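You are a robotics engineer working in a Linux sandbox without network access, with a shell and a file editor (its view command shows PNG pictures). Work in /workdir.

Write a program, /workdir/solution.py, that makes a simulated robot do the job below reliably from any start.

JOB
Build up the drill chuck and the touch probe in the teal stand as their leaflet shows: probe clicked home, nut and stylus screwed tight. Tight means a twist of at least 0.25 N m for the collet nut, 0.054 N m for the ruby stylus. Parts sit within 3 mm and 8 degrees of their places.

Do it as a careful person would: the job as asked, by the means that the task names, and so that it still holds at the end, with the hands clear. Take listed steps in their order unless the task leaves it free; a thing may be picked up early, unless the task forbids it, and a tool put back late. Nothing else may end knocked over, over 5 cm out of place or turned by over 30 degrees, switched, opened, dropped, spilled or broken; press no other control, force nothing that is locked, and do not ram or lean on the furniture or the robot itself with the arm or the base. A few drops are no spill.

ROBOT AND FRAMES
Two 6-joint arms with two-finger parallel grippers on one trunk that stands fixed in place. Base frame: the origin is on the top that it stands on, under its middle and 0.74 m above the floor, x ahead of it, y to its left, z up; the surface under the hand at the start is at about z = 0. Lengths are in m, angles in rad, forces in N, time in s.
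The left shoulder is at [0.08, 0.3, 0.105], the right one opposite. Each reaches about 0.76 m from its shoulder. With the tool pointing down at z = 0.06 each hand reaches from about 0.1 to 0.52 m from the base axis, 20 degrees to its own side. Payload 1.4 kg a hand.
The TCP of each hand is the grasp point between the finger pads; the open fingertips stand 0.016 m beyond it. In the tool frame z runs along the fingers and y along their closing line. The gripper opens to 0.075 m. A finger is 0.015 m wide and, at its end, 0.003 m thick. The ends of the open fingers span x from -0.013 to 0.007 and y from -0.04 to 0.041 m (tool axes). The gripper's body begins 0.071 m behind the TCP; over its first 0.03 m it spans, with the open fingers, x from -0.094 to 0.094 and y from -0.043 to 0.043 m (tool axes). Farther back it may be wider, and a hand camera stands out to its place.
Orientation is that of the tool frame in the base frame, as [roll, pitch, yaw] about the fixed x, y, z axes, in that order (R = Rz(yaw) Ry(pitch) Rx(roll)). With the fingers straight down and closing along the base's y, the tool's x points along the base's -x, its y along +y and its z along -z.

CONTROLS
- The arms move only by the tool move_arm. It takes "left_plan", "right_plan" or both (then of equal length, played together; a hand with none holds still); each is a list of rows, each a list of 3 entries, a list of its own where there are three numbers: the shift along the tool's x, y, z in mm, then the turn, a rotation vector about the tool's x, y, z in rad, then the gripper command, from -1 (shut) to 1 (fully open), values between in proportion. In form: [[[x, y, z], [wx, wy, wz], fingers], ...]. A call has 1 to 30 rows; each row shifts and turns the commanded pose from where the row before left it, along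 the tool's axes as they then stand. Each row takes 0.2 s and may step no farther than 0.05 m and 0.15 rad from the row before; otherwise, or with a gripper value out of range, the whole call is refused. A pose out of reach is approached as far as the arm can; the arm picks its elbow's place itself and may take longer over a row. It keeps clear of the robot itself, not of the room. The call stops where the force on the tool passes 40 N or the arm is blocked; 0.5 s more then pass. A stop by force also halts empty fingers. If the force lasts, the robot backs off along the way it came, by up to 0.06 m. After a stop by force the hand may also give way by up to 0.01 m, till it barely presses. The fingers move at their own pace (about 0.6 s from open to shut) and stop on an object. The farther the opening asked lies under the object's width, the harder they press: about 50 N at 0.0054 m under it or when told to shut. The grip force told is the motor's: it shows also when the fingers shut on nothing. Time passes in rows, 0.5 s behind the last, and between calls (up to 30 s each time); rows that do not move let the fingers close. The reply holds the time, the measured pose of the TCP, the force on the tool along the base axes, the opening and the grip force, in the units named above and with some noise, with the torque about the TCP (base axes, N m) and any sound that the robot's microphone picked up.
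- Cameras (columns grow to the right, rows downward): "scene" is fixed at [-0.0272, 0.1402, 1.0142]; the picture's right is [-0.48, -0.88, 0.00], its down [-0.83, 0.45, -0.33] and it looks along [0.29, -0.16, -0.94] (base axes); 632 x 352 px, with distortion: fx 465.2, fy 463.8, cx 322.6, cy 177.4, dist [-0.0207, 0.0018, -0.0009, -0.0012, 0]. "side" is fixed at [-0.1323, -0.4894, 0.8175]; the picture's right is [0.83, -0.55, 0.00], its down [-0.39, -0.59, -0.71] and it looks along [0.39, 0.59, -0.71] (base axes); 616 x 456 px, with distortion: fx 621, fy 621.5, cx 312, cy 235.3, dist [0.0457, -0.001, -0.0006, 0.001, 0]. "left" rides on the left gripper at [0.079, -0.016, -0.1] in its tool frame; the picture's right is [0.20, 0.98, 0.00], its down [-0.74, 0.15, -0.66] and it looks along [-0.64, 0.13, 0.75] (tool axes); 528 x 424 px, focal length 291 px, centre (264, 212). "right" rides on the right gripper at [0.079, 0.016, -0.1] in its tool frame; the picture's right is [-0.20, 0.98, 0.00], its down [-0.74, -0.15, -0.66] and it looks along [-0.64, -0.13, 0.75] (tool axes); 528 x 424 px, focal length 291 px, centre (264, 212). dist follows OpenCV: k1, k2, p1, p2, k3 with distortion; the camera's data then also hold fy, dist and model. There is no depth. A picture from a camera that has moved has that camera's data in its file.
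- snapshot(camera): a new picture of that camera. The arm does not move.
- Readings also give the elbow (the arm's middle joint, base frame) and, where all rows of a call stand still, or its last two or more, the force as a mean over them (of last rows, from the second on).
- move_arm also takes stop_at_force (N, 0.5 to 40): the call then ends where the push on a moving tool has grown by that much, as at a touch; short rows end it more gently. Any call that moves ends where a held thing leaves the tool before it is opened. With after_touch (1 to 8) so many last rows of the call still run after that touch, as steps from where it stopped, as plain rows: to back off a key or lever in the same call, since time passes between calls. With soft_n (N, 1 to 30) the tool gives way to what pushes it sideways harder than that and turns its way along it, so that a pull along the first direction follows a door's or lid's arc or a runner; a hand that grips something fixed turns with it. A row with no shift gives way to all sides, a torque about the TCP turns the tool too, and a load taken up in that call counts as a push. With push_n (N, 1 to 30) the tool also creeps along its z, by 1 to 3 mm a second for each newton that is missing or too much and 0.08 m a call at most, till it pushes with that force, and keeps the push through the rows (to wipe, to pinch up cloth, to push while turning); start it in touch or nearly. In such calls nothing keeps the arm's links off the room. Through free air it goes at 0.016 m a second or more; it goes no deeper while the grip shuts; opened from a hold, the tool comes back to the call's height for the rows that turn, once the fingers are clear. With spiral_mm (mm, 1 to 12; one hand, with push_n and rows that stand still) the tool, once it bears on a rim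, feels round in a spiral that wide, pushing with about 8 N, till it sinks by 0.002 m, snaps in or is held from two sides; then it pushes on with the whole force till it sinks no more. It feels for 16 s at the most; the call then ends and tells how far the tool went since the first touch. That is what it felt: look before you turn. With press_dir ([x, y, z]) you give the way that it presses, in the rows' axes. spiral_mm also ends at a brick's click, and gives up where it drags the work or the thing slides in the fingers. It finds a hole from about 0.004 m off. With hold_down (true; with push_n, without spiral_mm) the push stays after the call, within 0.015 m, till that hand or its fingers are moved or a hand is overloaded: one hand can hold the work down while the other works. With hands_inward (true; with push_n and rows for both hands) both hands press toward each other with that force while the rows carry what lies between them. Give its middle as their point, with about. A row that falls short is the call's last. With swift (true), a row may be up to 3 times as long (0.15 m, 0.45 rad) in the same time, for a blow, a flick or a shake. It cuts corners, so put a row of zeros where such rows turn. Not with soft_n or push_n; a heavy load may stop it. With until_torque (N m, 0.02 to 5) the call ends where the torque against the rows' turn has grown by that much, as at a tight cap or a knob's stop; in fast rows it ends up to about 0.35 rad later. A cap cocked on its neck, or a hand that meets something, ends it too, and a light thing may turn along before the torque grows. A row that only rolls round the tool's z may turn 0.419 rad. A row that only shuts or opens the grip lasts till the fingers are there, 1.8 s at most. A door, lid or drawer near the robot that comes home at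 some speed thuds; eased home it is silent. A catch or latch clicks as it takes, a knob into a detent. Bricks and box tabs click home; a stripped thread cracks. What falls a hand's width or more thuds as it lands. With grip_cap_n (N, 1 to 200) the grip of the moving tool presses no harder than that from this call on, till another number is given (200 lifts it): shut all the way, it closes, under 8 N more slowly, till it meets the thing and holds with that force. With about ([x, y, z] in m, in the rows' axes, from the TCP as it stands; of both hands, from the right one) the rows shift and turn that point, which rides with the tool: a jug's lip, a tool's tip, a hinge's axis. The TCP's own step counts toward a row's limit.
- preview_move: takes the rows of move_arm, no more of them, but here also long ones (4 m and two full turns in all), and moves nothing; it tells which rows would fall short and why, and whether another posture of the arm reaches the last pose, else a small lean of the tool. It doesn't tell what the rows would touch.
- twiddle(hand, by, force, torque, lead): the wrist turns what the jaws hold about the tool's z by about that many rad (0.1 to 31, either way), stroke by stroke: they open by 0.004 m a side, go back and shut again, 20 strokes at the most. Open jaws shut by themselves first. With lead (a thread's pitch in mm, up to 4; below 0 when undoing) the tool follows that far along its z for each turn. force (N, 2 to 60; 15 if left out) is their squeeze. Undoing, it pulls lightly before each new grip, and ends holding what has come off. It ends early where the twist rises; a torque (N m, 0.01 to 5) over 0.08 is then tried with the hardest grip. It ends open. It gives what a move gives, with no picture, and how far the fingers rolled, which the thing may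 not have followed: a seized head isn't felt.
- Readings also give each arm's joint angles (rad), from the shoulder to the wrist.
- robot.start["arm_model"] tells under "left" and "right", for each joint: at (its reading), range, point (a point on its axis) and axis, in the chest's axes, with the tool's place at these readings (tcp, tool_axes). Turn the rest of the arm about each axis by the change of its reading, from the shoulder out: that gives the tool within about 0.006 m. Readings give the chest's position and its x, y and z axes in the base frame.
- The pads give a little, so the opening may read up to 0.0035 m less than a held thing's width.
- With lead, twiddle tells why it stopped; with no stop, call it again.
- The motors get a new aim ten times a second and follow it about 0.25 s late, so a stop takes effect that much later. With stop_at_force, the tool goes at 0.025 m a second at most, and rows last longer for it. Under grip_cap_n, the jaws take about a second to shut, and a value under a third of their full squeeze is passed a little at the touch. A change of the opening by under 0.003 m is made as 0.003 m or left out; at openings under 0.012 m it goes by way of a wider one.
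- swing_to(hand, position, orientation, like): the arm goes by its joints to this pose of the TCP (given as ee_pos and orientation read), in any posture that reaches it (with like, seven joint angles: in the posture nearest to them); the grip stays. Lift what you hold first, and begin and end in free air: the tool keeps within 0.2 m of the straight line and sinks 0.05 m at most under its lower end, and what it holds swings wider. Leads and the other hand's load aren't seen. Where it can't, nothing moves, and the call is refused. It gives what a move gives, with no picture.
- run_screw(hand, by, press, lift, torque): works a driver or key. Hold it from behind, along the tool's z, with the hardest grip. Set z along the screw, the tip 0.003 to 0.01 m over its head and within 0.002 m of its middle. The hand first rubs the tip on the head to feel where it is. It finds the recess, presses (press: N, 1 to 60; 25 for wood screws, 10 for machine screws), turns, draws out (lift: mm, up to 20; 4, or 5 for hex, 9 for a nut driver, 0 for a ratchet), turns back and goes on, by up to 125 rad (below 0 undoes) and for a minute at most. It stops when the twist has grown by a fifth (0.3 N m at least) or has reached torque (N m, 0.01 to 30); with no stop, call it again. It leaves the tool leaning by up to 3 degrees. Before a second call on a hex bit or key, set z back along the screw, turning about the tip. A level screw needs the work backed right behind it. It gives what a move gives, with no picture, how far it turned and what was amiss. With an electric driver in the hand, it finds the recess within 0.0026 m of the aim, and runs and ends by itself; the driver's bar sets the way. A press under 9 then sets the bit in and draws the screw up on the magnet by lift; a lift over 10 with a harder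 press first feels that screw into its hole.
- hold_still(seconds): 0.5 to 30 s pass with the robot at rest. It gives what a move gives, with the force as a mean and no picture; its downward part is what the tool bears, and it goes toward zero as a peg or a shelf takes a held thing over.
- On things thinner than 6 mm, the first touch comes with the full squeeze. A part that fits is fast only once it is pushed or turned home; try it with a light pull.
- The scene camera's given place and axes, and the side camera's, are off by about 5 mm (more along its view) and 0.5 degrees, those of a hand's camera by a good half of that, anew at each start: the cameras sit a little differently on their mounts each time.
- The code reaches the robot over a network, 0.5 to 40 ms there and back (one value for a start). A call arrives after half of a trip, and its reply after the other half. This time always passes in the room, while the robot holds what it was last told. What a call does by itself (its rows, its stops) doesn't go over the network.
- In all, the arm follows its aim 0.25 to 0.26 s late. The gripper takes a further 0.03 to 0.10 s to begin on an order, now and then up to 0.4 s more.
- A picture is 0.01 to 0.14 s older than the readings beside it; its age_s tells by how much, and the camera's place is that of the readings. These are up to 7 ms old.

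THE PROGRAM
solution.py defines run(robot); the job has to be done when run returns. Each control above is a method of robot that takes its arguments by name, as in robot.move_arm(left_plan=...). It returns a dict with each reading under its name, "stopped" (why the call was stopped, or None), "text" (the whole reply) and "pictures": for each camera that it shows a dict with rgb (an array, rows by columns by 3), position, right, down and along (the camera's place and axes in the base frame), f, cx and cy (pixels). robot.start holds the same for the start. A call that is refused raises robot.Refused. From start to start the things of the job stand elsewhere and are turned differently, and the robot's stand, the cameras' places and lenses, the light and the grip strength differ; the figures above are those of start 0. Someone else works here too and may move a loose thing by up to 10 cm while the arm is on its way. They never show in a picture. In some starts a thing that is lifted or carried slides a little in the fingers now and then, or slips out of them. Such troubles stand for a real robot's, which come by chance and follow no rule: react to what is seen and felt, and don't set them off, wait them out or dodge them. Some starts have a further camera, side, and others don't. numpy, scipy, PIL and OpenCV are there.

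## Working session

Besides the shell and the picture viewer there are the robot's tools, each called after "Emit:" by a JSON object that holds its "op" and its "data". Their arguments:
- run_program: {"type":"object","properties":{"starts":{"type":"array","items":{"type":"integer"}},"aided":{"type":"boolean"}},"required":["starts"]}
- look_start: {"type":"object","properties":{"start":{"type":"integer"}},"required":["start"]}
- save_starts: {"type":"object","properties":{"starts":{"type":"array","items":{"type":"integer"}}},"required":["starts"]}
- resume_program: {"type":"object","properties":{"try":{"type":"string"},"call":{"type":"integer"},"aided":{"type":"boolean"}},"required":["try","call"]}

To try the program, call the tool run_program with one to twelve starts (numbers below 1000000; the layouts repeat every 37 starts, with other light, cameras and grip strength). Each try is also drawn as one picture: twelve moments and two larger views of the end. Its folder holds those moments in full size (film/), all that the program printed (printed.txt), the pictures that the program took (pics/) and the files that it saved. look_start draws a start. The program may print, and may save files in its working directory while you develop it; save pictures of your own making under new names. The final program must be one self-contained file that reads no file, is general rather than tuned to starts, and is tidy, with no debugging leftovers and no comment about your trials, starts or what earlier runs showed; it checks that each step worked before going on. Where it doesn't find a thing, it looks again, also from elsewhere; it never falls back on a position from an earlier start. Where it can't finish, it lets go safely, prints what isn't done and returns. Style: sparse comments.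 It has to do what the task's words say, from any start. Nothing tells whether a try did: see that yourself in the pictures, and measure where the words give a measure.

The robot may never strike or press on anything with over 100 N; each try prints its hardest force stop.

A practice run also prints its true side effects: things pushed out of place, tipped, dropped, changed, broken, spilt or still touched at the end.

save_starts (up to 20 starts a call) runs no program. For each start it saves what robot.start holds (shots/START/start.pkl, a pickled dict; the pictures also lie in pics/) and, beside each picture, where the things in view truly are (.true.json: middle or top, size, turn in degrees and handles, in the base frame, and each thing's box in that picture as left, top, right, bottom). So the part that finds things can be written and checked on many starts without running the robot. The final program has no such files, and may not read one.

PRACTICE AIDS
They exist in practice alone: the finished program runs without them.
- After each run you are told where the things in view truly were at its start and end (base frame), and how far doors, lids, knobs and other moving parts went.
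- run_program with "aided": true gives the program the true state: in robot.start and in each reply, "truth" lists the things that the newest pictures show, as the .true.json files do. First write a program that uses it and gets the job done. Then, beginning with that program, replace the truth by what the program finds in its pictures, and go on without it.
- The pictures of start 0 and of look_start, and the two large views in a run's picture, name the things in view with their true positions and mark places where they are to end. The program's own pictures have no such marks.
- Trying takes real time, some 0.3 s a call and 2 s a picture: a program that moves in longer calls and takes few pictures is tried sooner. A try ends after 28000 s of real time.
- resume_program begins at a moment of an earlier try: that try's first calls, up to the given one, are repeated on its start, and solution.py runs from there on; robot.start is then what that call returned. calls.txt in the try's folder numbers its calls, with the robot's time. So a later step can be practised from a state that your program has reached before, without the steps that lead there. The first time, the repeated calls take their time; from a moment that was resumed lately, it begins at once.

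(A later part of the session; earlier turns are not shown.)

```bash
cd /workdir && cat src/d_arm.py src/e_cell.py
```

```text
# ---------------------------------------------------------------- one arm

# What sets the true arm apart from its readings, each with its usual value and its doubt.
USUAL, DOUBT = np.array(
    [(0, 0.015)] * 3 + [(0, 0.065), (0, 0.04), (0, 0.05)]  # joint zeros
    + [(0.004, 0.015), (0, 0.006), (0, 0.004), (0, 0.007), (-0.016, 0.01), (0, 0.001)]  # shift and turn of the whole reach
    + [(0.0009, 0.0004), (0.002, 0.0012), (0.007, 0.003), (0.009, 0.004)]  # flex per N m
    + [(0.0015, 0.002), (0.002, 0.0015), (-0.002, 0.001), (-0.001, 0.001)]  # play
    + [(0, 0.003)] * 3 + [(0, 0.005)] * 3  # the camera's mount
    + [(0, 0.006), (0, 0.006), (0, 0.006)]).T  # the shoulder's place and heading
STIFFNESS = np.array([80, 80, 80, 10, 10, 10])
PICTURE_SCATTER = np.diag([4e-4] * 3 + [1.5e-3] * 3) ** 2


class Arm:
    """Joint angles q are always as read; poses are true ones, after calibration."""

    def __init__(self, cell, name):
        self.cell, self.name = cell, name
        self.side = k = 1 if name == "left" else -1
        self.shoulder = pose([0.06, 0.3 * k, 0.105])
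        self.mount = frame([0.0787, -0.0163 * k, -0.1002], [-0.6429, 0.1332 * k, 0.7543], [0.2028 * k, 0.9792, 0])
        self.errors, self.doubt = USUAL.copy(), np.diag(DOUBT ** 2)
        self.sights = []
        self.bias = np.eye(4)
        self.q, self.play = None, np.zeros(6)
        self.load, self.load_pose, self.grasp, self.bearing = None, None, None, 1.0
        self.push = np.zeros(6)
        self.fingers = 1.0
        self.unsent = np.zeros(3)

    def read(self, reply):
        T = pose(reply[self.name + "_ee_pos"], Rotation.from_euler("xyz", reply[self.name + "_orientation"]).as_rotvec())
        q = joints_for(inv(self.shoulder) @ T)
        if self.q is None:
            self.aim = self.command = q
        else:
            self.play = np.clip(self.play + (q - self.q) / 0.002, -1, 1)
        self.q = q
        self.opening = reply[self.name + "_opening"]
        self.force = np.array(reply[self.name + "_contact_force"])
        self.torque = np.array(reply[self.name + "_wrist_torque"])

    def strain(self, q):
        """How far each of the first twenty errors puts the joints off their readings."""
        frames, eye = chain(np.nan_to_num(q, nan=0.5)), np.eye(6)
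        torque = weight_torque(frames, LINK_MASS) - 0.4 * self.effort(frames)
        J = jacobian(frames)
        reach = np.tile(eye, q.shape[:-1] + (1, 1))
        reach[..., :3, 3:] = np.cross(frames[-1][..., None, :3, 3], np.eye(3))
        reach = J.swapaxes(-1, -2) @ np.linalg.solve(J @ J.swapaxes(-1, -2) + 1e-4 * eye, reach)
        return np.concatenate([0 * J + eye, reach, (eye * torque[..., None])[..., 1:5],
                               (eye * np.tanh(10 * torque[..., None]))[..., [1, 4]], (0 * J + eye * self.play)[..., [0, 5]]], -1)

    def root(self, errors):
        return self.cell.robot_pose @ self.shoulder @ pose([*errors[26:28], 0], errors[28] * Z)

    def lens(self, errors=None):
        return nudge(self.mount, (self.errors if errors is None else errors)[20:26])

    def camera_model(self, q, strain, errors):
        return self.root(errors) @ chain(q + strain @ errors[:20])[-1] @ self.lens(errors)

    def camera_slopes(self, q, strain):
        T = self.camera_model(q, strain, self.errors)
        return T, np.stack([gap(T, self.camera_model(q, strain, self.errors + e)) for e in 1e-5 * np.eye(len(DOUBT))], -1) / 1e-5

    def calibrate(self):
        q, strain, seen, information = map(np.array, zip(*self.sights))
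        weight = information @ inv(np.eye(6) + PICTURE_SCATTER @ information)
        for _ in range(2):
            T, J = self.camera_slopes(q, strain)
            miss = gap(T, seen)
            w = weight
            for _ in range(3):
                self.doubt = inv(np.einsum("nia,nij,njb->ab", J, w, J, optimize=True) + np.diag(DOUBT ** -2))
                step = self.doubt @ (np.einsum("nia,nij,nj->a", J, w, miss, optimize=True) + (USUAL - self.errors) / DOUBT ** 2)
                rest = miss - J @ step
                w = weight / (1 + np.einsum("ni,nij,nj->n", rest, weight, rest) / 25)[:, None, None]
            self.errors = self.errors + step

    def frames(self, q):
        root = self.bias @ self.root(self.errors)
        return [root @ F for F in chain(q + self.strain(q) @ self.errors[:20])]

    @property
    def tool(self):
        return self.frames(self.q)[-1]

    def solve(self, T, roughly=False):
        T = inv(self.bias @ self.root(self.errors)) @ T
        shifted = inv(pose(self.errors[6:9], self.errors[9:12])) @ T
        q = joints_for(shifted) - self.errors[:6]
        for _ in range(0 if roughly else 3):
            known = np.nan_to_num(q, nan=0.5)
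            shifted = nudge(shifted, gap(chain(known + self.strain(known) @ self.errors[:20])[-1], T))
            q = joints_for(shifted) - self.errors[:6] + 0 * q
        return q

    def balls(self, q, opening=None):
        """The balls of the links, and those of the hand."""
        frames = self.frames(q)
        links = np.concatenate([moved_balls(frames[j], b) for j, b in LINK_BALLS.items()], -2)
        return links, moved_balls(frames[-1], hand_balls(self.opening if opening is None else opening, self.side))

    def effort(self, frames):
        """The joint torques that bear the load and make the push."""
        push = (self.push.reshape(2, 3) @ self.cell.robot_pose[:3, :3]).ravel()
        weights = [(6, self.bearing * self.load.mass, carry(self.load_pose, self.load.centre)[0])] if self.load else []
        return push @ jacobian(frames) - weight_torque(frames, weights)

    def row(self, A, B):
        """The row from one commanded pose to the next. Shifts are taken in tenths of a mm, so the rest is carried on."""
        wanted = B[:3, 3] - A[:3, 3] + self.unsent
        shift = (wanted @ A[:3, :3] / MM).round(1)
        self.unsent = wanted - A[:3, :3] @ shift * MM
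        return [shift.tolist(), rotvec(inv(A) @ B).tolist(), float(self.fingers)]

    def follow(self, path, **options):
        """Plays a list of joint aims, a row each. Returns why it stopped short, or None."""
        self.aim = path[-1]
        path = np.vstack([self.command, path + self.effort(chain(np.array(path))) / STIFFNESS])
        T = chain(path)[-1]
        steps = gap(T[:-1], T[1:])
        pieces = np.maximum(norm(steps[:, :3], axis=1) / 0.04, norm(steps[:, 3:], axis=1) / 0.12).astype(int) + 1
        path = np.vstack([np.linspace(a, b, n + 1)[1:] for a, b, n in zip(path, path[1:], pieces)]).clip(LOW - 0.02, HIGH + 0.02)
        for i in range(0, len(path), 30):
            commands = np.vstack([self.command, path[i:i + 30]])
            T = chain(commands)[-1]
            self.command = commands[-1]
            reply = self.cell.ask("move_arm", **{self.name + "_plan": list(map(self.row, T, T[1:]))}, **options)
            if reply["stopped"] or "out of reach" in reply["text"]:
                self.aim = self.command = self.q
                return reply["stopped"] or "out of reach"
        return None

    def rows_through(self, corners, pace=1.0):
        """Joint aims along straight joint moves from the present aim, easing in and out."""
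        corners = np.vstack([self.aim, corners])
        fine = np.vstack([corners[:1]] + [np.linspace(a, b, 21)[1:] for a, b in zip(corners, corners[1:])])
        T = chain(fine)[-1]
        steps = gap(T[:-1], T[1:])
        length = np.maximum.reduce([norm(steps[:, :3], axis=1) / 0.03, norm(steps[:, 3:], axis=1) / 0.095,
                                    np.abs(np.diff(fine, axis=0)).max(1) / 0.12]) / pace
        length = np.r_[0, np.cumsum(length + 1e-9)]
        t = np.linspace(0, 1, int(length[-1]) + 2)[1:]
        at = length[-1] * (t - 0.4 * np.sin(2 * PI * t) / (2 * PI))
        return np.column_stack([np.interp(at, length, column) for column in fine.T])

    def through(self, poses, **options):
        """Leads the tool through these poses, a row each; the aim keeps its lead over the readings."""
        q = self.solve(np.concatenate([self.tool[None], poses]))
        if slack(q).min() < -0.025:
            raise Trouble(f"the {self.name} arm can't reach that far")
        return self.follow(self.aim + q[1:] - q[0], **options)

    def reaches(self, T):
        """Whether the robot's own control, which keeps a margin round its body, lets the tool go straight to T."""
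        q = self.solve(np.array([self.tool, T]))
        if slack(q).min() < -0.025:
            return False
        step = inv(chain(self.command)[-1]) @ chain(self.command + q[1] - q[0])[-1]
        row = [(step[:3, 3] / MM).tolist(), rotvec(step).tolist(), float(self.fingers)]
        return "fall short" not in self.cell.ask("preview_move", **{self.name + "_plan": [row]})["text"]

    def move(self, T, speed=0.08, **options):
        step = gap(self.tool, T)
        rows = int(max(norm(step[:3]), 0.15 * norm(step[3:])) / (0.2 * speed)) + 1
        return self.through(glide(self.tool, T, rows), **options)

    def shift(self, by, speed=0.08, **options):
        return self.move(pose(by) @ self.tool, speed, **options)

    def settle(self, T, within=0.0007, tries=8):
        """Leads the aim on until the tool is at T."""
        for _ in range(tries):
            miss = gap(self.tool, T)
            if max(norm(miss[:3]), 0.06 * norm(miss[3:])) < within:
                break
            self.move(T)

    def grip(self, opening, **options):
        self.fingers = np.clip(2 * opening / FULL_OPEN - 1, -1, 1)
        self.follow([self.aim], **options)

    def relax(self):
        """Takes off whatever the arm presses or bears."""
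        self.push, self.bearing = np.zeros(6), 0.0
        self.follow([self.q])

    def resync(self):
        """In free air, a lag beyond the joints' friction means that the command isn't where it is thought to be."""
        lag = self.aim - self.q - 0.003 * self.play
        excess = lag - lag.clip(-0.01, 0.01) * (1 if self.load else 0.7)
        self.aim, self.command = self.aim - excess, self.command - excess


# ---------------------------------------------------------------- the work place

ROOM = 0.36, 0.54
BEYOND_PLATE = [(-90, -410, 0), (75, -272, 36)], [(-110, -800, 0), (90, -410, 75)]


class Cell:
    """Both arms, what stands round them, and the ways between."""

    def __init__(self, robot):
        self.robot = robot
        self.random = np.random.default_rng(0)
        self.robot_pose = np.eye(4)
        self.arms = [Arm(self, "left"), Arm(self, "right")]
        self.stands = make_stands()
        self.parts = {name: Part(name) for name in PROFILES}
        self.loose = [self.parts[name] for name in ORDER]
        self.furniture, self.keep_out, self.fixed_cameras = [], [], {}
        self.floor = 0.115
        self.heard = ""
        for arm in self.arms:
            arm.read(robot.start)

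    def ask(self, control, **arguments):
        reply = getattr(self.robot, control)(**arguments)
        if "left_ee_pos" in reply:
            self.heard += "".join(line for line in reply["text"].splitlines() if "heard" in line)
            for arm in self.arms:
                arm.read(reply)
            for arm in self.arms:
                if part := arm.load:
                    part.T = arm.tool @ arm.load_pose
                    if arm.opening < arm.grasp.width / 2:
                        arm.load = None
                        for each in self.arms:
                            each.aim = each.command = each.q
                        raise Trouble(f"the {part.name} slipped out of the fingers")
        return reply

    def other(self, arm):
        return self.arms[arm is self.arms[0]]

    def solids(self, *without):
        return [self.stands] + [p for p in self.parts.values() if p.T is not None and p not in without]

    def room_for(self, balls, without=(), sink=0.0):
        """The least distance of each set of balls from the bench and what stands on it."""
        centres, radii = balls[..., :3], balls[..., 3]
        free = np.minimum.reduce([centres[..., 2] - self.floor + sink, ROOM[0] - centres[..., 0], ROOM[1] - centres[..., 1]])
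        for solid in self.solids(*without) + self.furniture + self.keep_out:
            free = np.minimum(free, solid.distance(centres))
        return (free - radii).min(-1)

    def clearance(self, arm, q, opening=None, without=(), alone=False):
        links, hand = arm.balls(q, opening)
        if arm.load and arm.load not in without:
            hand = np.concatenate([hand, moved_balls(arm.frames(q)[-1] @ arm.load_pose, arm.load.balls)], -2)
        moving = np.concatenate([links[..., 5:, :], hand], -2)
        free = self.room_for(moving, (arm.load, *without))
        other = self.other(arm)
        other_links, other_hand = other.balls(other.q)
        others = other_links[:2] if alone else np.vstack([other_links, other_hand[::3]])
        for a, b in ((hand[..., ::4, :], links[..., :6, :]), (moving[..., ::2, :], others)):
            apart = np.sqrt(np.abs((a[..., :3] ** 2).sum(-1)[..., None] + (b[..., :3] ** 2).sum(-1)[..., None, :]
                                   - 2 * a[..., :3] @ b[..., :3].swapaxes(-1, -2)))
            free = np.minimum(free, (apart - a[..., 3:] - b[..., None, :, 3]).min((-1, -2)) - 0.02)
        return free - (0.02, 0.01, 0.005, 0)[min(len(arm.sights), 3)]

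    def travel(self, arm, goal, pace=1.0):
        """Takes an arm to these joint angles. False if there is no free way."""
        for _ in range(3 * (slack(goal) > -0.01)):
            way = Router(self, arm, goal).way()
            if way is None:
                break
            stopped = arm.follow(arm.rows_through(way[1:], pace))
            if not stopped:
                arm.resync()
                return True
            say('  travel stopped', arm.name, stopped)  #D
            if stopped != "out of reach":
                raise Trouble(f"the {arm.name} arm was stopped on its way: {stopped}")
        return False

    def picture(self, camera, T=None):
        view = View(self.ask("snapshot", camera=camera)["pictures"][camera], camera, T)
        if T is None:
            view.T = self.robot_pose @ view.T
        view.block_out(np.vstack([balls for arm in self.arms for balls in arm.balls(arm.q)]))
        return view

    def look(self, arm, wait=0.5):
        if wait:
            self.ask("hold_still", seconds=wait)
        view = self.picture(arm.name, arm.tool @ arm.lens())
        view.q, view.strain = arm.q, arm.strain(arm.q)
        self.place(arm, view)
        arm.bias = view.T @ inv(arm.camera_model(view.q, view.strain, arm.errors))
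        if arm.load:
            arm.load.T = arm.tool @ arm.load_pose
        return view

    def place(self, arm, view):
        """Finds where a hand's picture was taken by the stands' edges in it, which adds to the arm's calibration."""
        expected, J = arm.camera_slopes(view.q, view.strain)
        spread = J @ arm.doubt @ J.T + PICTURE_SCATTER * (1 + 9 * norm(arm.effort(chain(view.q))))
        distance = np.clip(self.stands.distance(expected[None, :3, 3], 1)[0], 0.08, 0.25)
        doubt = 290 * np.sqrt(np.trace(spread[3:, 3:]) + np.trace(spread[:3, :3]) / distance ** 2)
        solids = self.solids() + self.furniture
        for search in (doubt > 4, 1, 2):
            view.T = expected
            edges = view.edges_of(self.stands, solids)
            if search and len(edges) > 60:
                view.aim_at(edges[::len(edges) // 100 + 1], search * spread, int(np.clip(30 * doubt ** 2, 1000, 25000)), self.random)
            information, fits = place_camera(view, self.stands, solids, expected, spread, (6, 4, 3, 2, 2) if search else (4, 3, 2))
            miss = gap(expected, view.T)
            if fits.sum() > min(20 + 5 * doubt, 120) and fits.mean() > (0.8 if search else 0.7) and miss @ inv(spread) @ miss < 60:
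                view.placed = True
                arm.sights.append((view.q, view.strain, view.T, information))
                arm.calibrate()
                return
        view.T = expected

    def viewpoints(self, arm, target, near, far, count, steepest=0.25):
        """Joint angles from which the hand's camera has the target in its picture, above the fingers."""
        r, n = self.random, 12000
        ways = unit(r.normal(size=(n, 3)))
        ways[:, 2] = np.abs(ways[:, 2])
        cameras = frame(target + ways * r.uniform(near, far, (n, 1)), -ways, r.normal(size=(n, 3)))
        cameras = cameras @ pose(turn=r.uniform([-0.4, -0.35, 0], [-0.2, 0.35, 0], (n, 3)))
        q = arm.solve(cameras[ways[:, 2] > steepest] @ inv(arm.lens()), roughly=True)
        q = q[slack(q) > 0.06]
        q = q[nimbleness(q) > 0.08][:3 * count] if len(q) else q
        return q[self.clearance(arm, q) > 0.025][:count] if len(q) else q

    def sight_of(self, arm, q, points, without=()):
        """Which points the hand's camera would see from q."""
        T = arm.frames(q)[-1] @ arm.lens()
        x, y, depth = carry(inv(T), points).T
        seen = (depth > 0.04) & (np.abs(x) < 0.85 * depth) & (y > -0.68 * depth) & (y < 0.4 * depth)
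        seen &= (y < -0.2 * depth) | (np.abs(x) < 0.2 * depth) | (np.abs(x) > 0.55 * depth + y)
        for solid in self.solids(*without) + self.furniture:
            seen[seen] = ~solid.hides(points[seen], T[:3, 3])
        other = self.other(arm)
        links, hand = other.balls(other.q)
        balls = np.vstack([links, hand[hand[:, 3] > 0.004]])
        rays, to_balls = points[seen] - T[:3, 3], balls[:, :3] - T[:3, 3]
        along = unit(rays) @ to_balls.T
        seen[seen] = ~((along > 0) & (along < norm(rays, axis=1)[:, None])
                       & ((to_balls ** 2).sum(1) - along ** 2 < balls[:, 3] ** 2)).any(1)
        return seen

    def observe(self, arm, points, others=(), near=0.15, steepest=0.1, without=()):
        """A placed picture of these points, from another side than the other views; None if there is none."""
        middle, marks = points.mean(0), self.stands.own_edges[::12, :3]
        q = np.vstack([self.viewpoints(arm, middle - [0, 0, down], a, b, 40, steepest)
                       for down, a, b in ((0, near, 0.25), (0.03, 0.2, 0.33), (0.03, 0.3, 0.5))])
        if not len(q):
            return None
        rays = middle - (arm.frames(q)[-1] @ arm.lens())[:, :3, 3]
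        seen = np.array([self.sight_of(arm, one, np.vstack([points, marks]), without) for one in q])
        score = seen[:, :len(points)].mean(1) ** 2 * np.minimum(seen[:, len(points):].sum(1) / 16, 1) ** 2
        score *= (1.2 - np.abs(unit(rays)[:, 2]) ** 2) / (0.1 + norm(rays, axis=1)) / (1 + 0.1 * np.abs(q - arm.q).max(1))
        for view in others:
            score *= 1.1 - (unit(rays[:, :2]) @ unit((middle - view.eye)[:2])) ** 2
        for i in np.argsort(-score)[:4]:
            if score[i] > 0 and self.travel(arm, q[i]):
                view = self.look(arm)
                if view.placed:
                    return view
        return None


class Router:
    """Finds a free way in joint space."""

    def __init__(self, cell, arm, goal):
        self.cell, self.arm, self.random = cell, arm, cell.random
        self.ends = np.array([arm.q, goal])
        self.end_room = cell.clearance(arm, self.ends) - 0.002

    def advance(self, a, b):
        """As far as the straight move from a to b is free."""
        way = np.linspace(a, b, int(np.abs(b - a).max() / 0.025) + 2)
        for i in range(0, len(way), 16):
            q = way[i:i + 16]
            need = np.minimum(0.016, (self.end_room + 0.025 * np.abs(q[:, None] - self.ends).max(-1)).min(1))
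            blocked = self.cell.clearance(self.arm, q) < need
            if blocked.any():
                return way[max(i + blocked.argmax() - 2, 0)]
        return b

    def free(self, a, b):
        return self.advance(a, b) is b

    def grow(self, tree, towards):
        branch = min(tree, key=lambda branch: norm((branch[-1] - towards) * [2, 2, 1.5, 1, 0.7, 0.7]))
        tree.append(branch + [self.advance(branch[-1], towards)])
        return tree[-1]

    def explore(self):
        """Trees of ways grow from both ends until they meet."""
        start, goal = self.ends
        if self.free(start, goal):
            return [start, goal]
        trees = [[start]], [[goal]]
        for turn in range(240):
            mine, theirs = trees[turn % 2], trees[1 - turn % 2]
            near = mine[self.random.integers(len(mine))][-1] if turn % 4 < 2 else start + self.random.random() * (goal - start)
            vias = np.clip(near + (0.25 + turn / 300) * self.random.normal(size=(8, 6)), LOW + 0.05, HIGH - 0.05)
            branch = self.grow(mine, vias[np.minimum(self.cell.clearance(self.arm, vias), 0.04).argmax()])
            other = self.grow(theirs, branch[-1])
            if other[-1] is branch[-1]:
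                rest, way = (branch + other[-2::-1])[::1 - 2 * (turn % 2)], [start]
                while len(rest) > 1:
                    rest = rest[next(i for i in range(len(rest) - 1, 0, -1) if i == 1 or self.free(rest[0], rest[i])):]
                    way.append(rest[0])
                return way
        return None

    def risk(self, a, b):
        """How long a load is on the way from a to b, weighed by what it would do if it fell."""
        q = np.linspace(*np.broadcast_arrays(a, b), 7)
        T = self.arm.root(self.arm.errors) @ chain(q)[-1]
        steps, (x, y, z) = gap(T[:-1], T[1:]), np.moveaxis((T[:-1] + T[1:])[..., :3, 3] / 2, -1, 0)
        length = np.sqrt((steps ** 2) @ np.repeat([1, 0.1], 3) + 0.01 * (np.diff(q, axis=0) ** 2).sum(-1))
        return (length * (1 + (z / 0.08) ** 2 * (1 + 2 * (ramp(x, 0.04, 0.16) + ramp(-y, 0.12, 0.28) + ramp(-x, 0.14, 0.3))))).sum(0)

    def keep_low(self, way):
        while len(way) < 6:
            i = np.argmax([self.risk(a, b) for a, b in zip(way, way[1:])])
            way.insert(i + 1, (way[i] + way[i + 1]) / 2)
        for size in np.geomspace(0.25, 0.04, 14):
            for i in range(1, len(way) - 1):
                before, after = way[i - 1], way[i + 1]
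                towards = before + self.random.random((60, 1)) * (after - before)
                tries = way[i] + 0.7 * self.random.random((60, 1)) ** 2 * (towards - way[i]) + 0.5 * size * self.random.normal(size=(60, 6))
                tries = np.vstack([way[i], tries.clip(LOW + 0.03, HIGH - 0.03)])
                risk = self.risk(before, tries) + self.risk(tries, after)
                tries = tries[np.argsort(risk)[:(risk < risk[0]).sum()]]
                for q in tries[self.cell.clearance(self.arm, tries) > 0.016][:3] if len(tries) else ():
                    if self.free(before, q) and self.free(q, after):
                        way[i] = q
                        break
        return way

    def way(self):
        way = self.explore()
        if way is None or not self.arm.load:
            return way
        ways = [way] + [self.explore() or way for _ in range(4 * (len(way) > 2))]
        return self.keep_low(min(ways, key=lambda way: sum(map(self.risk, way, way[1:]))))
```

```bash
cd /workdir && cat src/g_find.py src/k_job.py dev/t16.py dev/x0.py build.sh
```

```text
# ---------------------------------------------------------------- finding the parts

BENCH = (-0.31, -0.37), (0.2, 0.4)


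def cover(view, solids):
    """For each pixel, the height from which on nothing known stands before a point seen there."""
    width, height = view.size
    rays = view.rays(grid(np.arange(1, height, 3), np.arange(1, width, 3))[:, ::-1].astype(float))
    levels = np.full(len(rays), 9, np.float32)
    for level in (0.001, 0.011, 0.021, 0.04, 0.075):
        todo = np.flatnonzero((levels == 9) & (rays[:, 2] < -0.1))
        points = view.eye + rays[todo] * ((level - view.eye[2]) / rays[todo, 2:])
        free = (points[:, 0] > -0.335) & (points[:, 0] < 0.38) & (np.abs(points[:, 1]) < 0.55)
        for solid in solids:
            hidden = np.flatnonzero(free)[solid.hides(points[free], view.eye)]
            free[hidden] = False
            levels[todo[hidden]] -= solid.dark
        levels[todo[free]] = level
    levels = cv2.resize(levels.reshape(len(range(1, height, 3)), -1), (width, height), interpolation=cv2.INTER_NEAREST)
    return np.where(view.robot_depth > 8, cv2.dilate(levels, np.ones((5, 5))), 9)


def colour_evidence(view, solids):
    """For each material, how much a pixel speaks for it rather than for the bench or a known thing; last, the cover."""
    levels = cover(view, solids)
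    bare = levels < 0.005
    if bare.sum() < 500:
        return np.full((6, *levels.shape), 9, np.float32)
    tone = np.log(view.image + 6)
    red, green, blue = np.moveaxis(tone - np.median(tone[bare], 0), -1, 0)
    light, cold, greenish = (red + green + blue) / 3, blue - red, green - (red + blue) / 2
    is_blue = ramp(cold, 0.95, 1.25) * ramp(greenish, 0.2, 0.12)
    is_teal = ramp(cold, 0.6, 0.85) * ramp(greenish, 0.08, 0.16)
    is_gold = ramp(cold, -0.15, -0.35) * ramp(greenish, 0.06, 0.16)
    is_ruby = ramp(greenish, -0.15, -0.3)
    is_grey = ramp(cold, 0.15, 0.35) * ramp(cold, 1.2, 0.95) * (1 - is_ruby)
    is_dark = ramp(light, -0.2, -0.5) * np.maximum(is_grey, ramp(light, -0.9, -1.2)) * (1 - is_teal)
    is_brown = 1 - np.maximum.reduce([ramp(cold, 0.15, 0.35), is_gold, is_ruby, is_dark])
    match = np.array([is_grey * (1 - 0.3 * is_dark) * (1 - is_teal), np.maximum(is_dark, 0.4 * is_grey), is_blue, is_gold, is_ruby])
    usual = np.where(bare, is_brown, np.maximum(is_grey * (1 - is_dark), is_teal))
    return np.concatenate([match * (1 - usual) - (1 - match) * (0.4 + 0.6 * usual), levels[None]]).astype(np.float32)


def weigh(view, evidence, material, points):
    """The evidence for the materials at these points and how far it counts, each by the view's sharpness there."""
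    pixels, depth = view.project(points), view.depth(points)
    x, y = np.moveaxis(np.rint(np.clip(pixels, 0, view.size - 1)).astype(int), -1, 0)
    weight = (np.abs(pixels - view.size / 2) < view.size / 2).all(-1) * (depth > 0.04) * np.minimum(view.focal[0] / 1000 / depth, 1)
    weight *= points[..., 2] > evidence[-1, y, x] - 0.005
    return weight * evidence[material, y, x], weight


def colour_score(part, poses, views, evidence, every=1, only=None):
    total, count, beside = 0, 0.1 * len(views), np.arange(0, 48, every) % 3 == 0
    for view, maps in zip(views, evidence):
        eye = ((view.eye - poses[:, :3, 3])[:, None] @ poses[:, :3, :3])[:, 0] - part.middle * Z
        i = np.rint(np.arccos(unit(eye)[:, 2]) * 12 / PI).astype(int)
        points = carry(poses @ spin(Z, np.arctan2(eye[:, 1], eye[:, 0])), part.spots[i, ::every])
        material = part.spot_material[i, ::every]
        votes, weights = np.array(weigh(view, maps, material, points)) * (1 if only is None else 2 * (material == only))
        share = part.area[i] / part.area.max()
        total += share * (votes[:, ~beside].mean(1) - 0.7 * np.maximum(votes[:, beside], 0).mean(1))
        count += share * weights[:, ~beside].mean(1)
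    return total / count


def likely_poses(cell, part, views, evidence, around, reach):
    """For each way that the part can rest, the few poses that the pictures' colours speak for most."""
    pitch = min(0.007, part.r.max() / 2)
    places = grid(*(np.arange(a, b, pitch) for a, b in zip(*BENCH)))
    places = places[norm(places - around[:2], axis=1) < reach]
    telling = [np.array([(maps[part.own] + maps[part.material].max(0)) / 2, maps[-1]]) for maps in evidence]

    def scores(guesses, every=1):
        return colour_score(part, part.at_rest(*guesses.T, lean), views, evidence, every)

    for lean in part.rests if len(places) else ():
        lying = np.sin(lean) > 0.1
        marks = carry(part.at_rest(*places.T, 0 * places[:, 0], lean), np.array([part.mark * Z]))[:, 0]
        free = np.minimum.reduce([s.distance(marks) for s in cell.solids(part) + cell.furniture]) > 0.4 * part.radius(part.mark)
        votes, weights = sum(np.array(weigh(view, maps, 0, marks)) for view, maps in zip(views, telling))
        marks = marks[np.argsort(-votes / (weights + 0.1 * len(views)) - 9 * free)[:300]]
        guesses = np.vstack([marks * [1, 1, 0] + heading * Z for heading in np.arange(24 if lying else 1) * PI / 12])
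        guesses = guesses[np.argsort(-scores(guesses, 4))[:500]]
        guesses = guesses[np.argsort(-scores(guesses))]
        for _ in range(3):
            best = guesses[0]
            guesses = np.vstack([guesses[(norm(guesses[:, :2] - best[:2], axis=1) > 0.015) | (np.cos(guesses[:, 2] - best[2]) < 0.8)], best])
            for size in (1, 0.4):
                tries = np.vstack([best, best + size * cell.random.normal(size=(60, 3)) * [pitch / 2, pitch / 2, 0.12]])
                best = tries[scores(tries).argmax()]
            yield part.at_rest(*best, lean)


def rest_doubt(T):
    turn = np.diag([0.03, 0.03, 0.06] if np.sin(tilt(T)) > 0.1 else [0.01] * 3) ** 2
    return np.block([[np.diag([0.003, 0.003, 0.001]) ** 2, 0 * turn], [0 * turn, turn]])


def locate(cell, part, views, around=np.zeros(3), reach=1.0, first=()):
    """Looks for a part in the pictures, to begin with in the poses first. Its pose is None afterwards if they don't show it."""
    solids = cell.solids(part) + cell.furniture
    evidence = [colour_evidence(view, solids) for view in views]

    def fit(T):
        part.T = T
        share, count, _ = fit_solid(part, views, solids, rest_doubt(T), (7, 5, 3, 2, 2), part.middle)
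        share *= count / (count + 2 * len(views) + 10)
        colour, own = (colour_score(part, part.T[None], views, evidence, only=only)[0] for only in (None, part.own))
        say('     fit', part.name, mm(part.T[:3, 3]), part.T[:3, 2].round(2), np.round([colour, own, share, count], 2)) if share > .5 and colour > 0 else 0  #D
        return (colour + share if share > 0.55 and own > -0.1 and colour > 0.02 else -1), part.T

    best = max(map(fit, first), key=lambda result: result[0], default=(-1,))
    if best[0] < 0:
        poses = np.array(list(likely_poses(cell, part, views, evidence, around, reach))).reshape(-1, 4, 4)
        poses = poses[np.argsort(-colour_score(part, poses, views, evidence))[:7]] if len(poses) else poses
        shaken = [nudge(T, cell.random.multivariate_normal(np.zeros(6), rest_doubt(T))) for T in poses[:2] for _ in range(2)]
        best = max(map(fit, [*poses, *shaken]), key=lambda result: result[0], default=best)
    part.T = best[1] if best[0] > 0 else None


def spread_in(T, shifts, turns):
    """Doubt in a pose, from its sizes along and about the axes of the frame T."""
    R = np.kron(np.eye(2), T[:3, :3])
    return R @ np.diag(np.r_[np.broadcast_to(shifts, 3), np.broadcast_to(turns, 3)] ** 2) @ R.T


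def refit(cell, part, views, spread, pivot=None):
    """Finds a part anew near where it is thought to be. Returns the share of its outline that fits."""
    solids, expected = cell.solids(part) + cell.furniture, part.T
    shift = pose((part.middle if pivot is None else pivot) * Z)
    shown = [(view, placed(inv(expected), view.edges_of(part, solids))) for view in views]
    shown = [(view, edges[::len(edges) // 80 + 1]) for view, edges in shown if len(edges) > 5]
    if not shown:
        return 0.0
    steps = cell.random.multivariate_normal(np.zeros(6), 2 * spread, 1500)
    for blur, size in ((2.5, 0.4), (1.2, 0.2), (1.2, 0.1), (1.2, 0)):
        poses = nudge(expected @ shift, steps) @ inv(shift)
        score = np.mean([view.edge_score(view.edge_maps(blur), edges, poses) for view, edges in shown], 0)
        best = steps[np.argsort(0.0006 * (steps @ inv(spread) * steps).sum(1) - score)[:25]]
        steps = np.vstack([best, np.tile(best, (30, 1)) + size * cell.random.multivariate_normal(np.zeros(6), spread, 750)])
    results = []
    for step in [np.zeros(6), *best[:9:3]]:
        part.T = nudge(expected @ shift, step) @ inv(shift)
        share, count, _ = fit_solid(part, views, solids, spread, (4, 3, 2, 2), shift[2, 3], expected)
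        results.append((share * count / (count + 5), part.T))
    share, T = max(results, key=lambda result: result[0])
    part.T = frame(T[:3, 3], T[:3, 2], expected[:3, 0])
    return share


def take_stock(cell, part, views, around=np.zeros(3), reach=1.0):
    """Finds a part in new pictures, and with it the loose ones that are not where they were."""
    fit_leaflets(cell, views)
    missing = [part]
    for other in cell.loose:
        if other is not part and other.T is not None and sum(len(v.edges_of(other, cell.solids() + cell.furniture)) for v in views) > 60:
            thought = other.T
            if refit(cell, other, views, rest_doubt(thought) / 3) < 0.45:
                missing.append(other)
            other.T = thought
    last_seen = [one.T for one in missing]
    for one in missing:
        one.T = None
    for one, T in sorted(zip(missing, last_seen), key=lambda pair: -pair[0].mass):
        if one is part:
            locate(cell, part, views, around, reach, known_places(cell, part))
        else:
            locate(cell, one, views, T[:3, 3], 0.15)
            one.T = T if one.T is None else one.T


def known_places(cell, part):
    """The part's seat, if its turn has come, and the hole in the plate that is made for it."""
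    places = [pose(PLATE_HOLES[part.name])] if part.name in PLATE_HOLES else []
    if part is cell.loose[0]:
        seat = Seat(cell, part)
        places += [seat.at(height) for height in (seat.home, seat.release + 0.004)]
    return places


def search(cell, part, around=None):
    """Takes new pictures until they show a part: first of the place where it is likely to be, then of the whole bench."""
    def from_afar():
        return [cell.picture(name, T) for name, T in cell.fixed_cameras.items()]

    part.T, cell.floor, views = None, 0.055, []
    say(' search', part.name, around)  #D
    try:
        if around is not None:
            spots = around * [1, 1, 0] + grid(*[np.linspace(-0.09, 0.09, 7)] * 2, [0.025])
            for arm in cell.arms:
                views += filter(None, [cell.observe(arm, spots, views, 0.22, 0.6)])
                rest(cell, arm)
            take_stock(cell, part, views + from_afar(), around, 0.17)
        for _ in range(3):
            if part.T is None:
                views = survey(cell, (4, 4))
                take_stock(cell, part, views + from_afar())
    finally:
        cell.floor = 0
    check(cell, cell.robot.truth, [p.name for p in cell.loose])  #D
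    if part.T is None:
        raise Trouble(f"the {part.name} was not found")


# ---------------------------------------------------------------- the job

def finish(cell, part):
    """Makes a part that stands on its seat fast there, and sees that it is home."""
    home = Seat(cell, part).home
    height = standing_height(cell, part)
    if part.name in ("chuck", "shank") and height > home + 0.004:
        turn_onto_keys(cell, part)
    elif part.name == "probe" and "snap" not in cell.heard:
        click_home(cell, part)
    elif part.name in THREADS:
        screw_tight(cell, part)
    elif height < home + 0.003:
        part.T = frame([*part.T[:2, 3], home], Z)
        return
    if standing_height(cell, part) > home + (0.0015 if part.name == "probe" and "snap" not in cell.heard else 0.003):
        raise Trouble(f"the {part.name} isn't home")
    part.T = frame([*part.T[:2, 3], home], Z)


def free_hands(cell):
    """Puts down what a hand holds, and takes the open hands out from among the things."""
    for arm in cell.arms:
        arm.push = np.zeros(6)
        if part := arm.load:
            seat = Seat(cell, part)
            if norm(part.T[:2, 3] - seat.at(0)[:2, 3]) < 0.01 and part.T[2, 3] < seat.mouth + HOVER:
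                arm.shift((seat.mouth + HOVER - part.T[2, 3]) * Z, 0.03)
            if not put_down(cell, arm, *resting_places(cell, part)):
                lower(arm, pose(-part.T[2, 3] * Z) @ part.T, 0, [0.03])
                let_go(cell, arm)
        elif arm.grasp and cell.clearance(arm, arm.q) < 0.02:
            let_go(cell, arm)


def build_in(cell, part):
    seat = Seat(cell, part)
    for attempt in range(8):
        try:
            if attempt:
                free_hands(cell)
            if attempt or part.T is None:
                search(cell, part, None if part.T is None else part.T[:3, 3])
            if not seat.holds_part():
                arm = fetch(cell, part, 0.002 * attempt)
                cell.heard, part.turned = "", 0.0
                insert(cell, arm)
                let_go(cell, arm)
            return finish(cell, part)
        except (Trouble, cell.robot.Refused) as trouble:
            say('TROUBLE', part.name, cell.robot.last['clock'], trouble); print('T:', trouble)  #D
            reason = trouble
    raise Trouble(reason)


def get_to_know(cell):
    views = find_place(cell)
    for counts in ((7, 7), (3, 3)):
        views = views + survey(cell, counts)
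        fit_leaflets(cell, views)
        for part in sorted(cell.loose, key=lambda part: -part.mass):
            if part.T is None:
                locate(cell, part, views, first=known_places(cell, part))
        if all(part.T is not None for part in cell.loose):
            break
    cell.floor = 0
    check(cell, cell.robot.truth)  #D


def run(robot):
    cell = Cell(robot)
    try:
        get_to_know(cell)
        while cell.loose:
            say('=====', cell.loose[0].name, robot.last['clock'], len(robot.log) - 1, round(time.time() - T0)); dump(cell, 'before_' + cell.loose[0].name)  #D
            build_in(cell, cell.loose[0])
            cell.loose.pop(0)
    except (Trouble, robot.Refused) as trouble:
        print(f"Stopped because {trouble}. Not built in: {', '.join(part.name for part in cell.loose)}.")
    try:
        free_hands(cell)
        for arm in cell.arms:
            rest(cell, arm)
    except (Trouble, robot.Refused) as trouble:
        print(f"The hands are not clear: {trouble}.")
exec(open('/workdir/dev/lib.py').read())
for run,n in [a.split(':') for a in sys.argv[1:]]:
    cell,ex=restore(None,f'/workdir/runs/{run}/before_{n}.pkl');p=cell.parts[n];t0=time.time()
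    cell.keep_out=[Solid(cones=[(0, 0, 560, 900, 170, 170), *[(60, y, 0, 100, 62, 62) for y in (-300, 300)]], T=cell.robot_pose)]
    F=shoves(cell,p);print(run,n,mm(p.T[:3,3]),p.T[:3,2],round(time.time()-t0,1));T0=p.T
    for r,arm,T,sh in sorted(F,key=lambda f:-f[0])[:5]:
        p.T=pose(sh)@T0;g=grasps(cell,p,GRIPS[n])
        print('  ',mm(r),arm.name,mm(T[:3,3]),T[:3,2].round(2),T[:3,0].round(2),mm(sh),'then',len(g),mm(max([x.room for x in g],default=-1)))
run_=run
def run(robot):
    r=Log(robot)
    try: run_(r)
    finally:
        say('END',r.last['clock'],len(r.log)-1,round(time.time()-T0));r.save()
#!/bin/bash
cd /workdir
if [ -n "$1" ]; then cat src/[a-z]_*.py dev/harness.py dev/$1.py > solution.py; else cat src/[a-z]_*.py | grep -v '#D$' > solution.py; fi
python -m py_compile solution.py && wc -l solution.py
```

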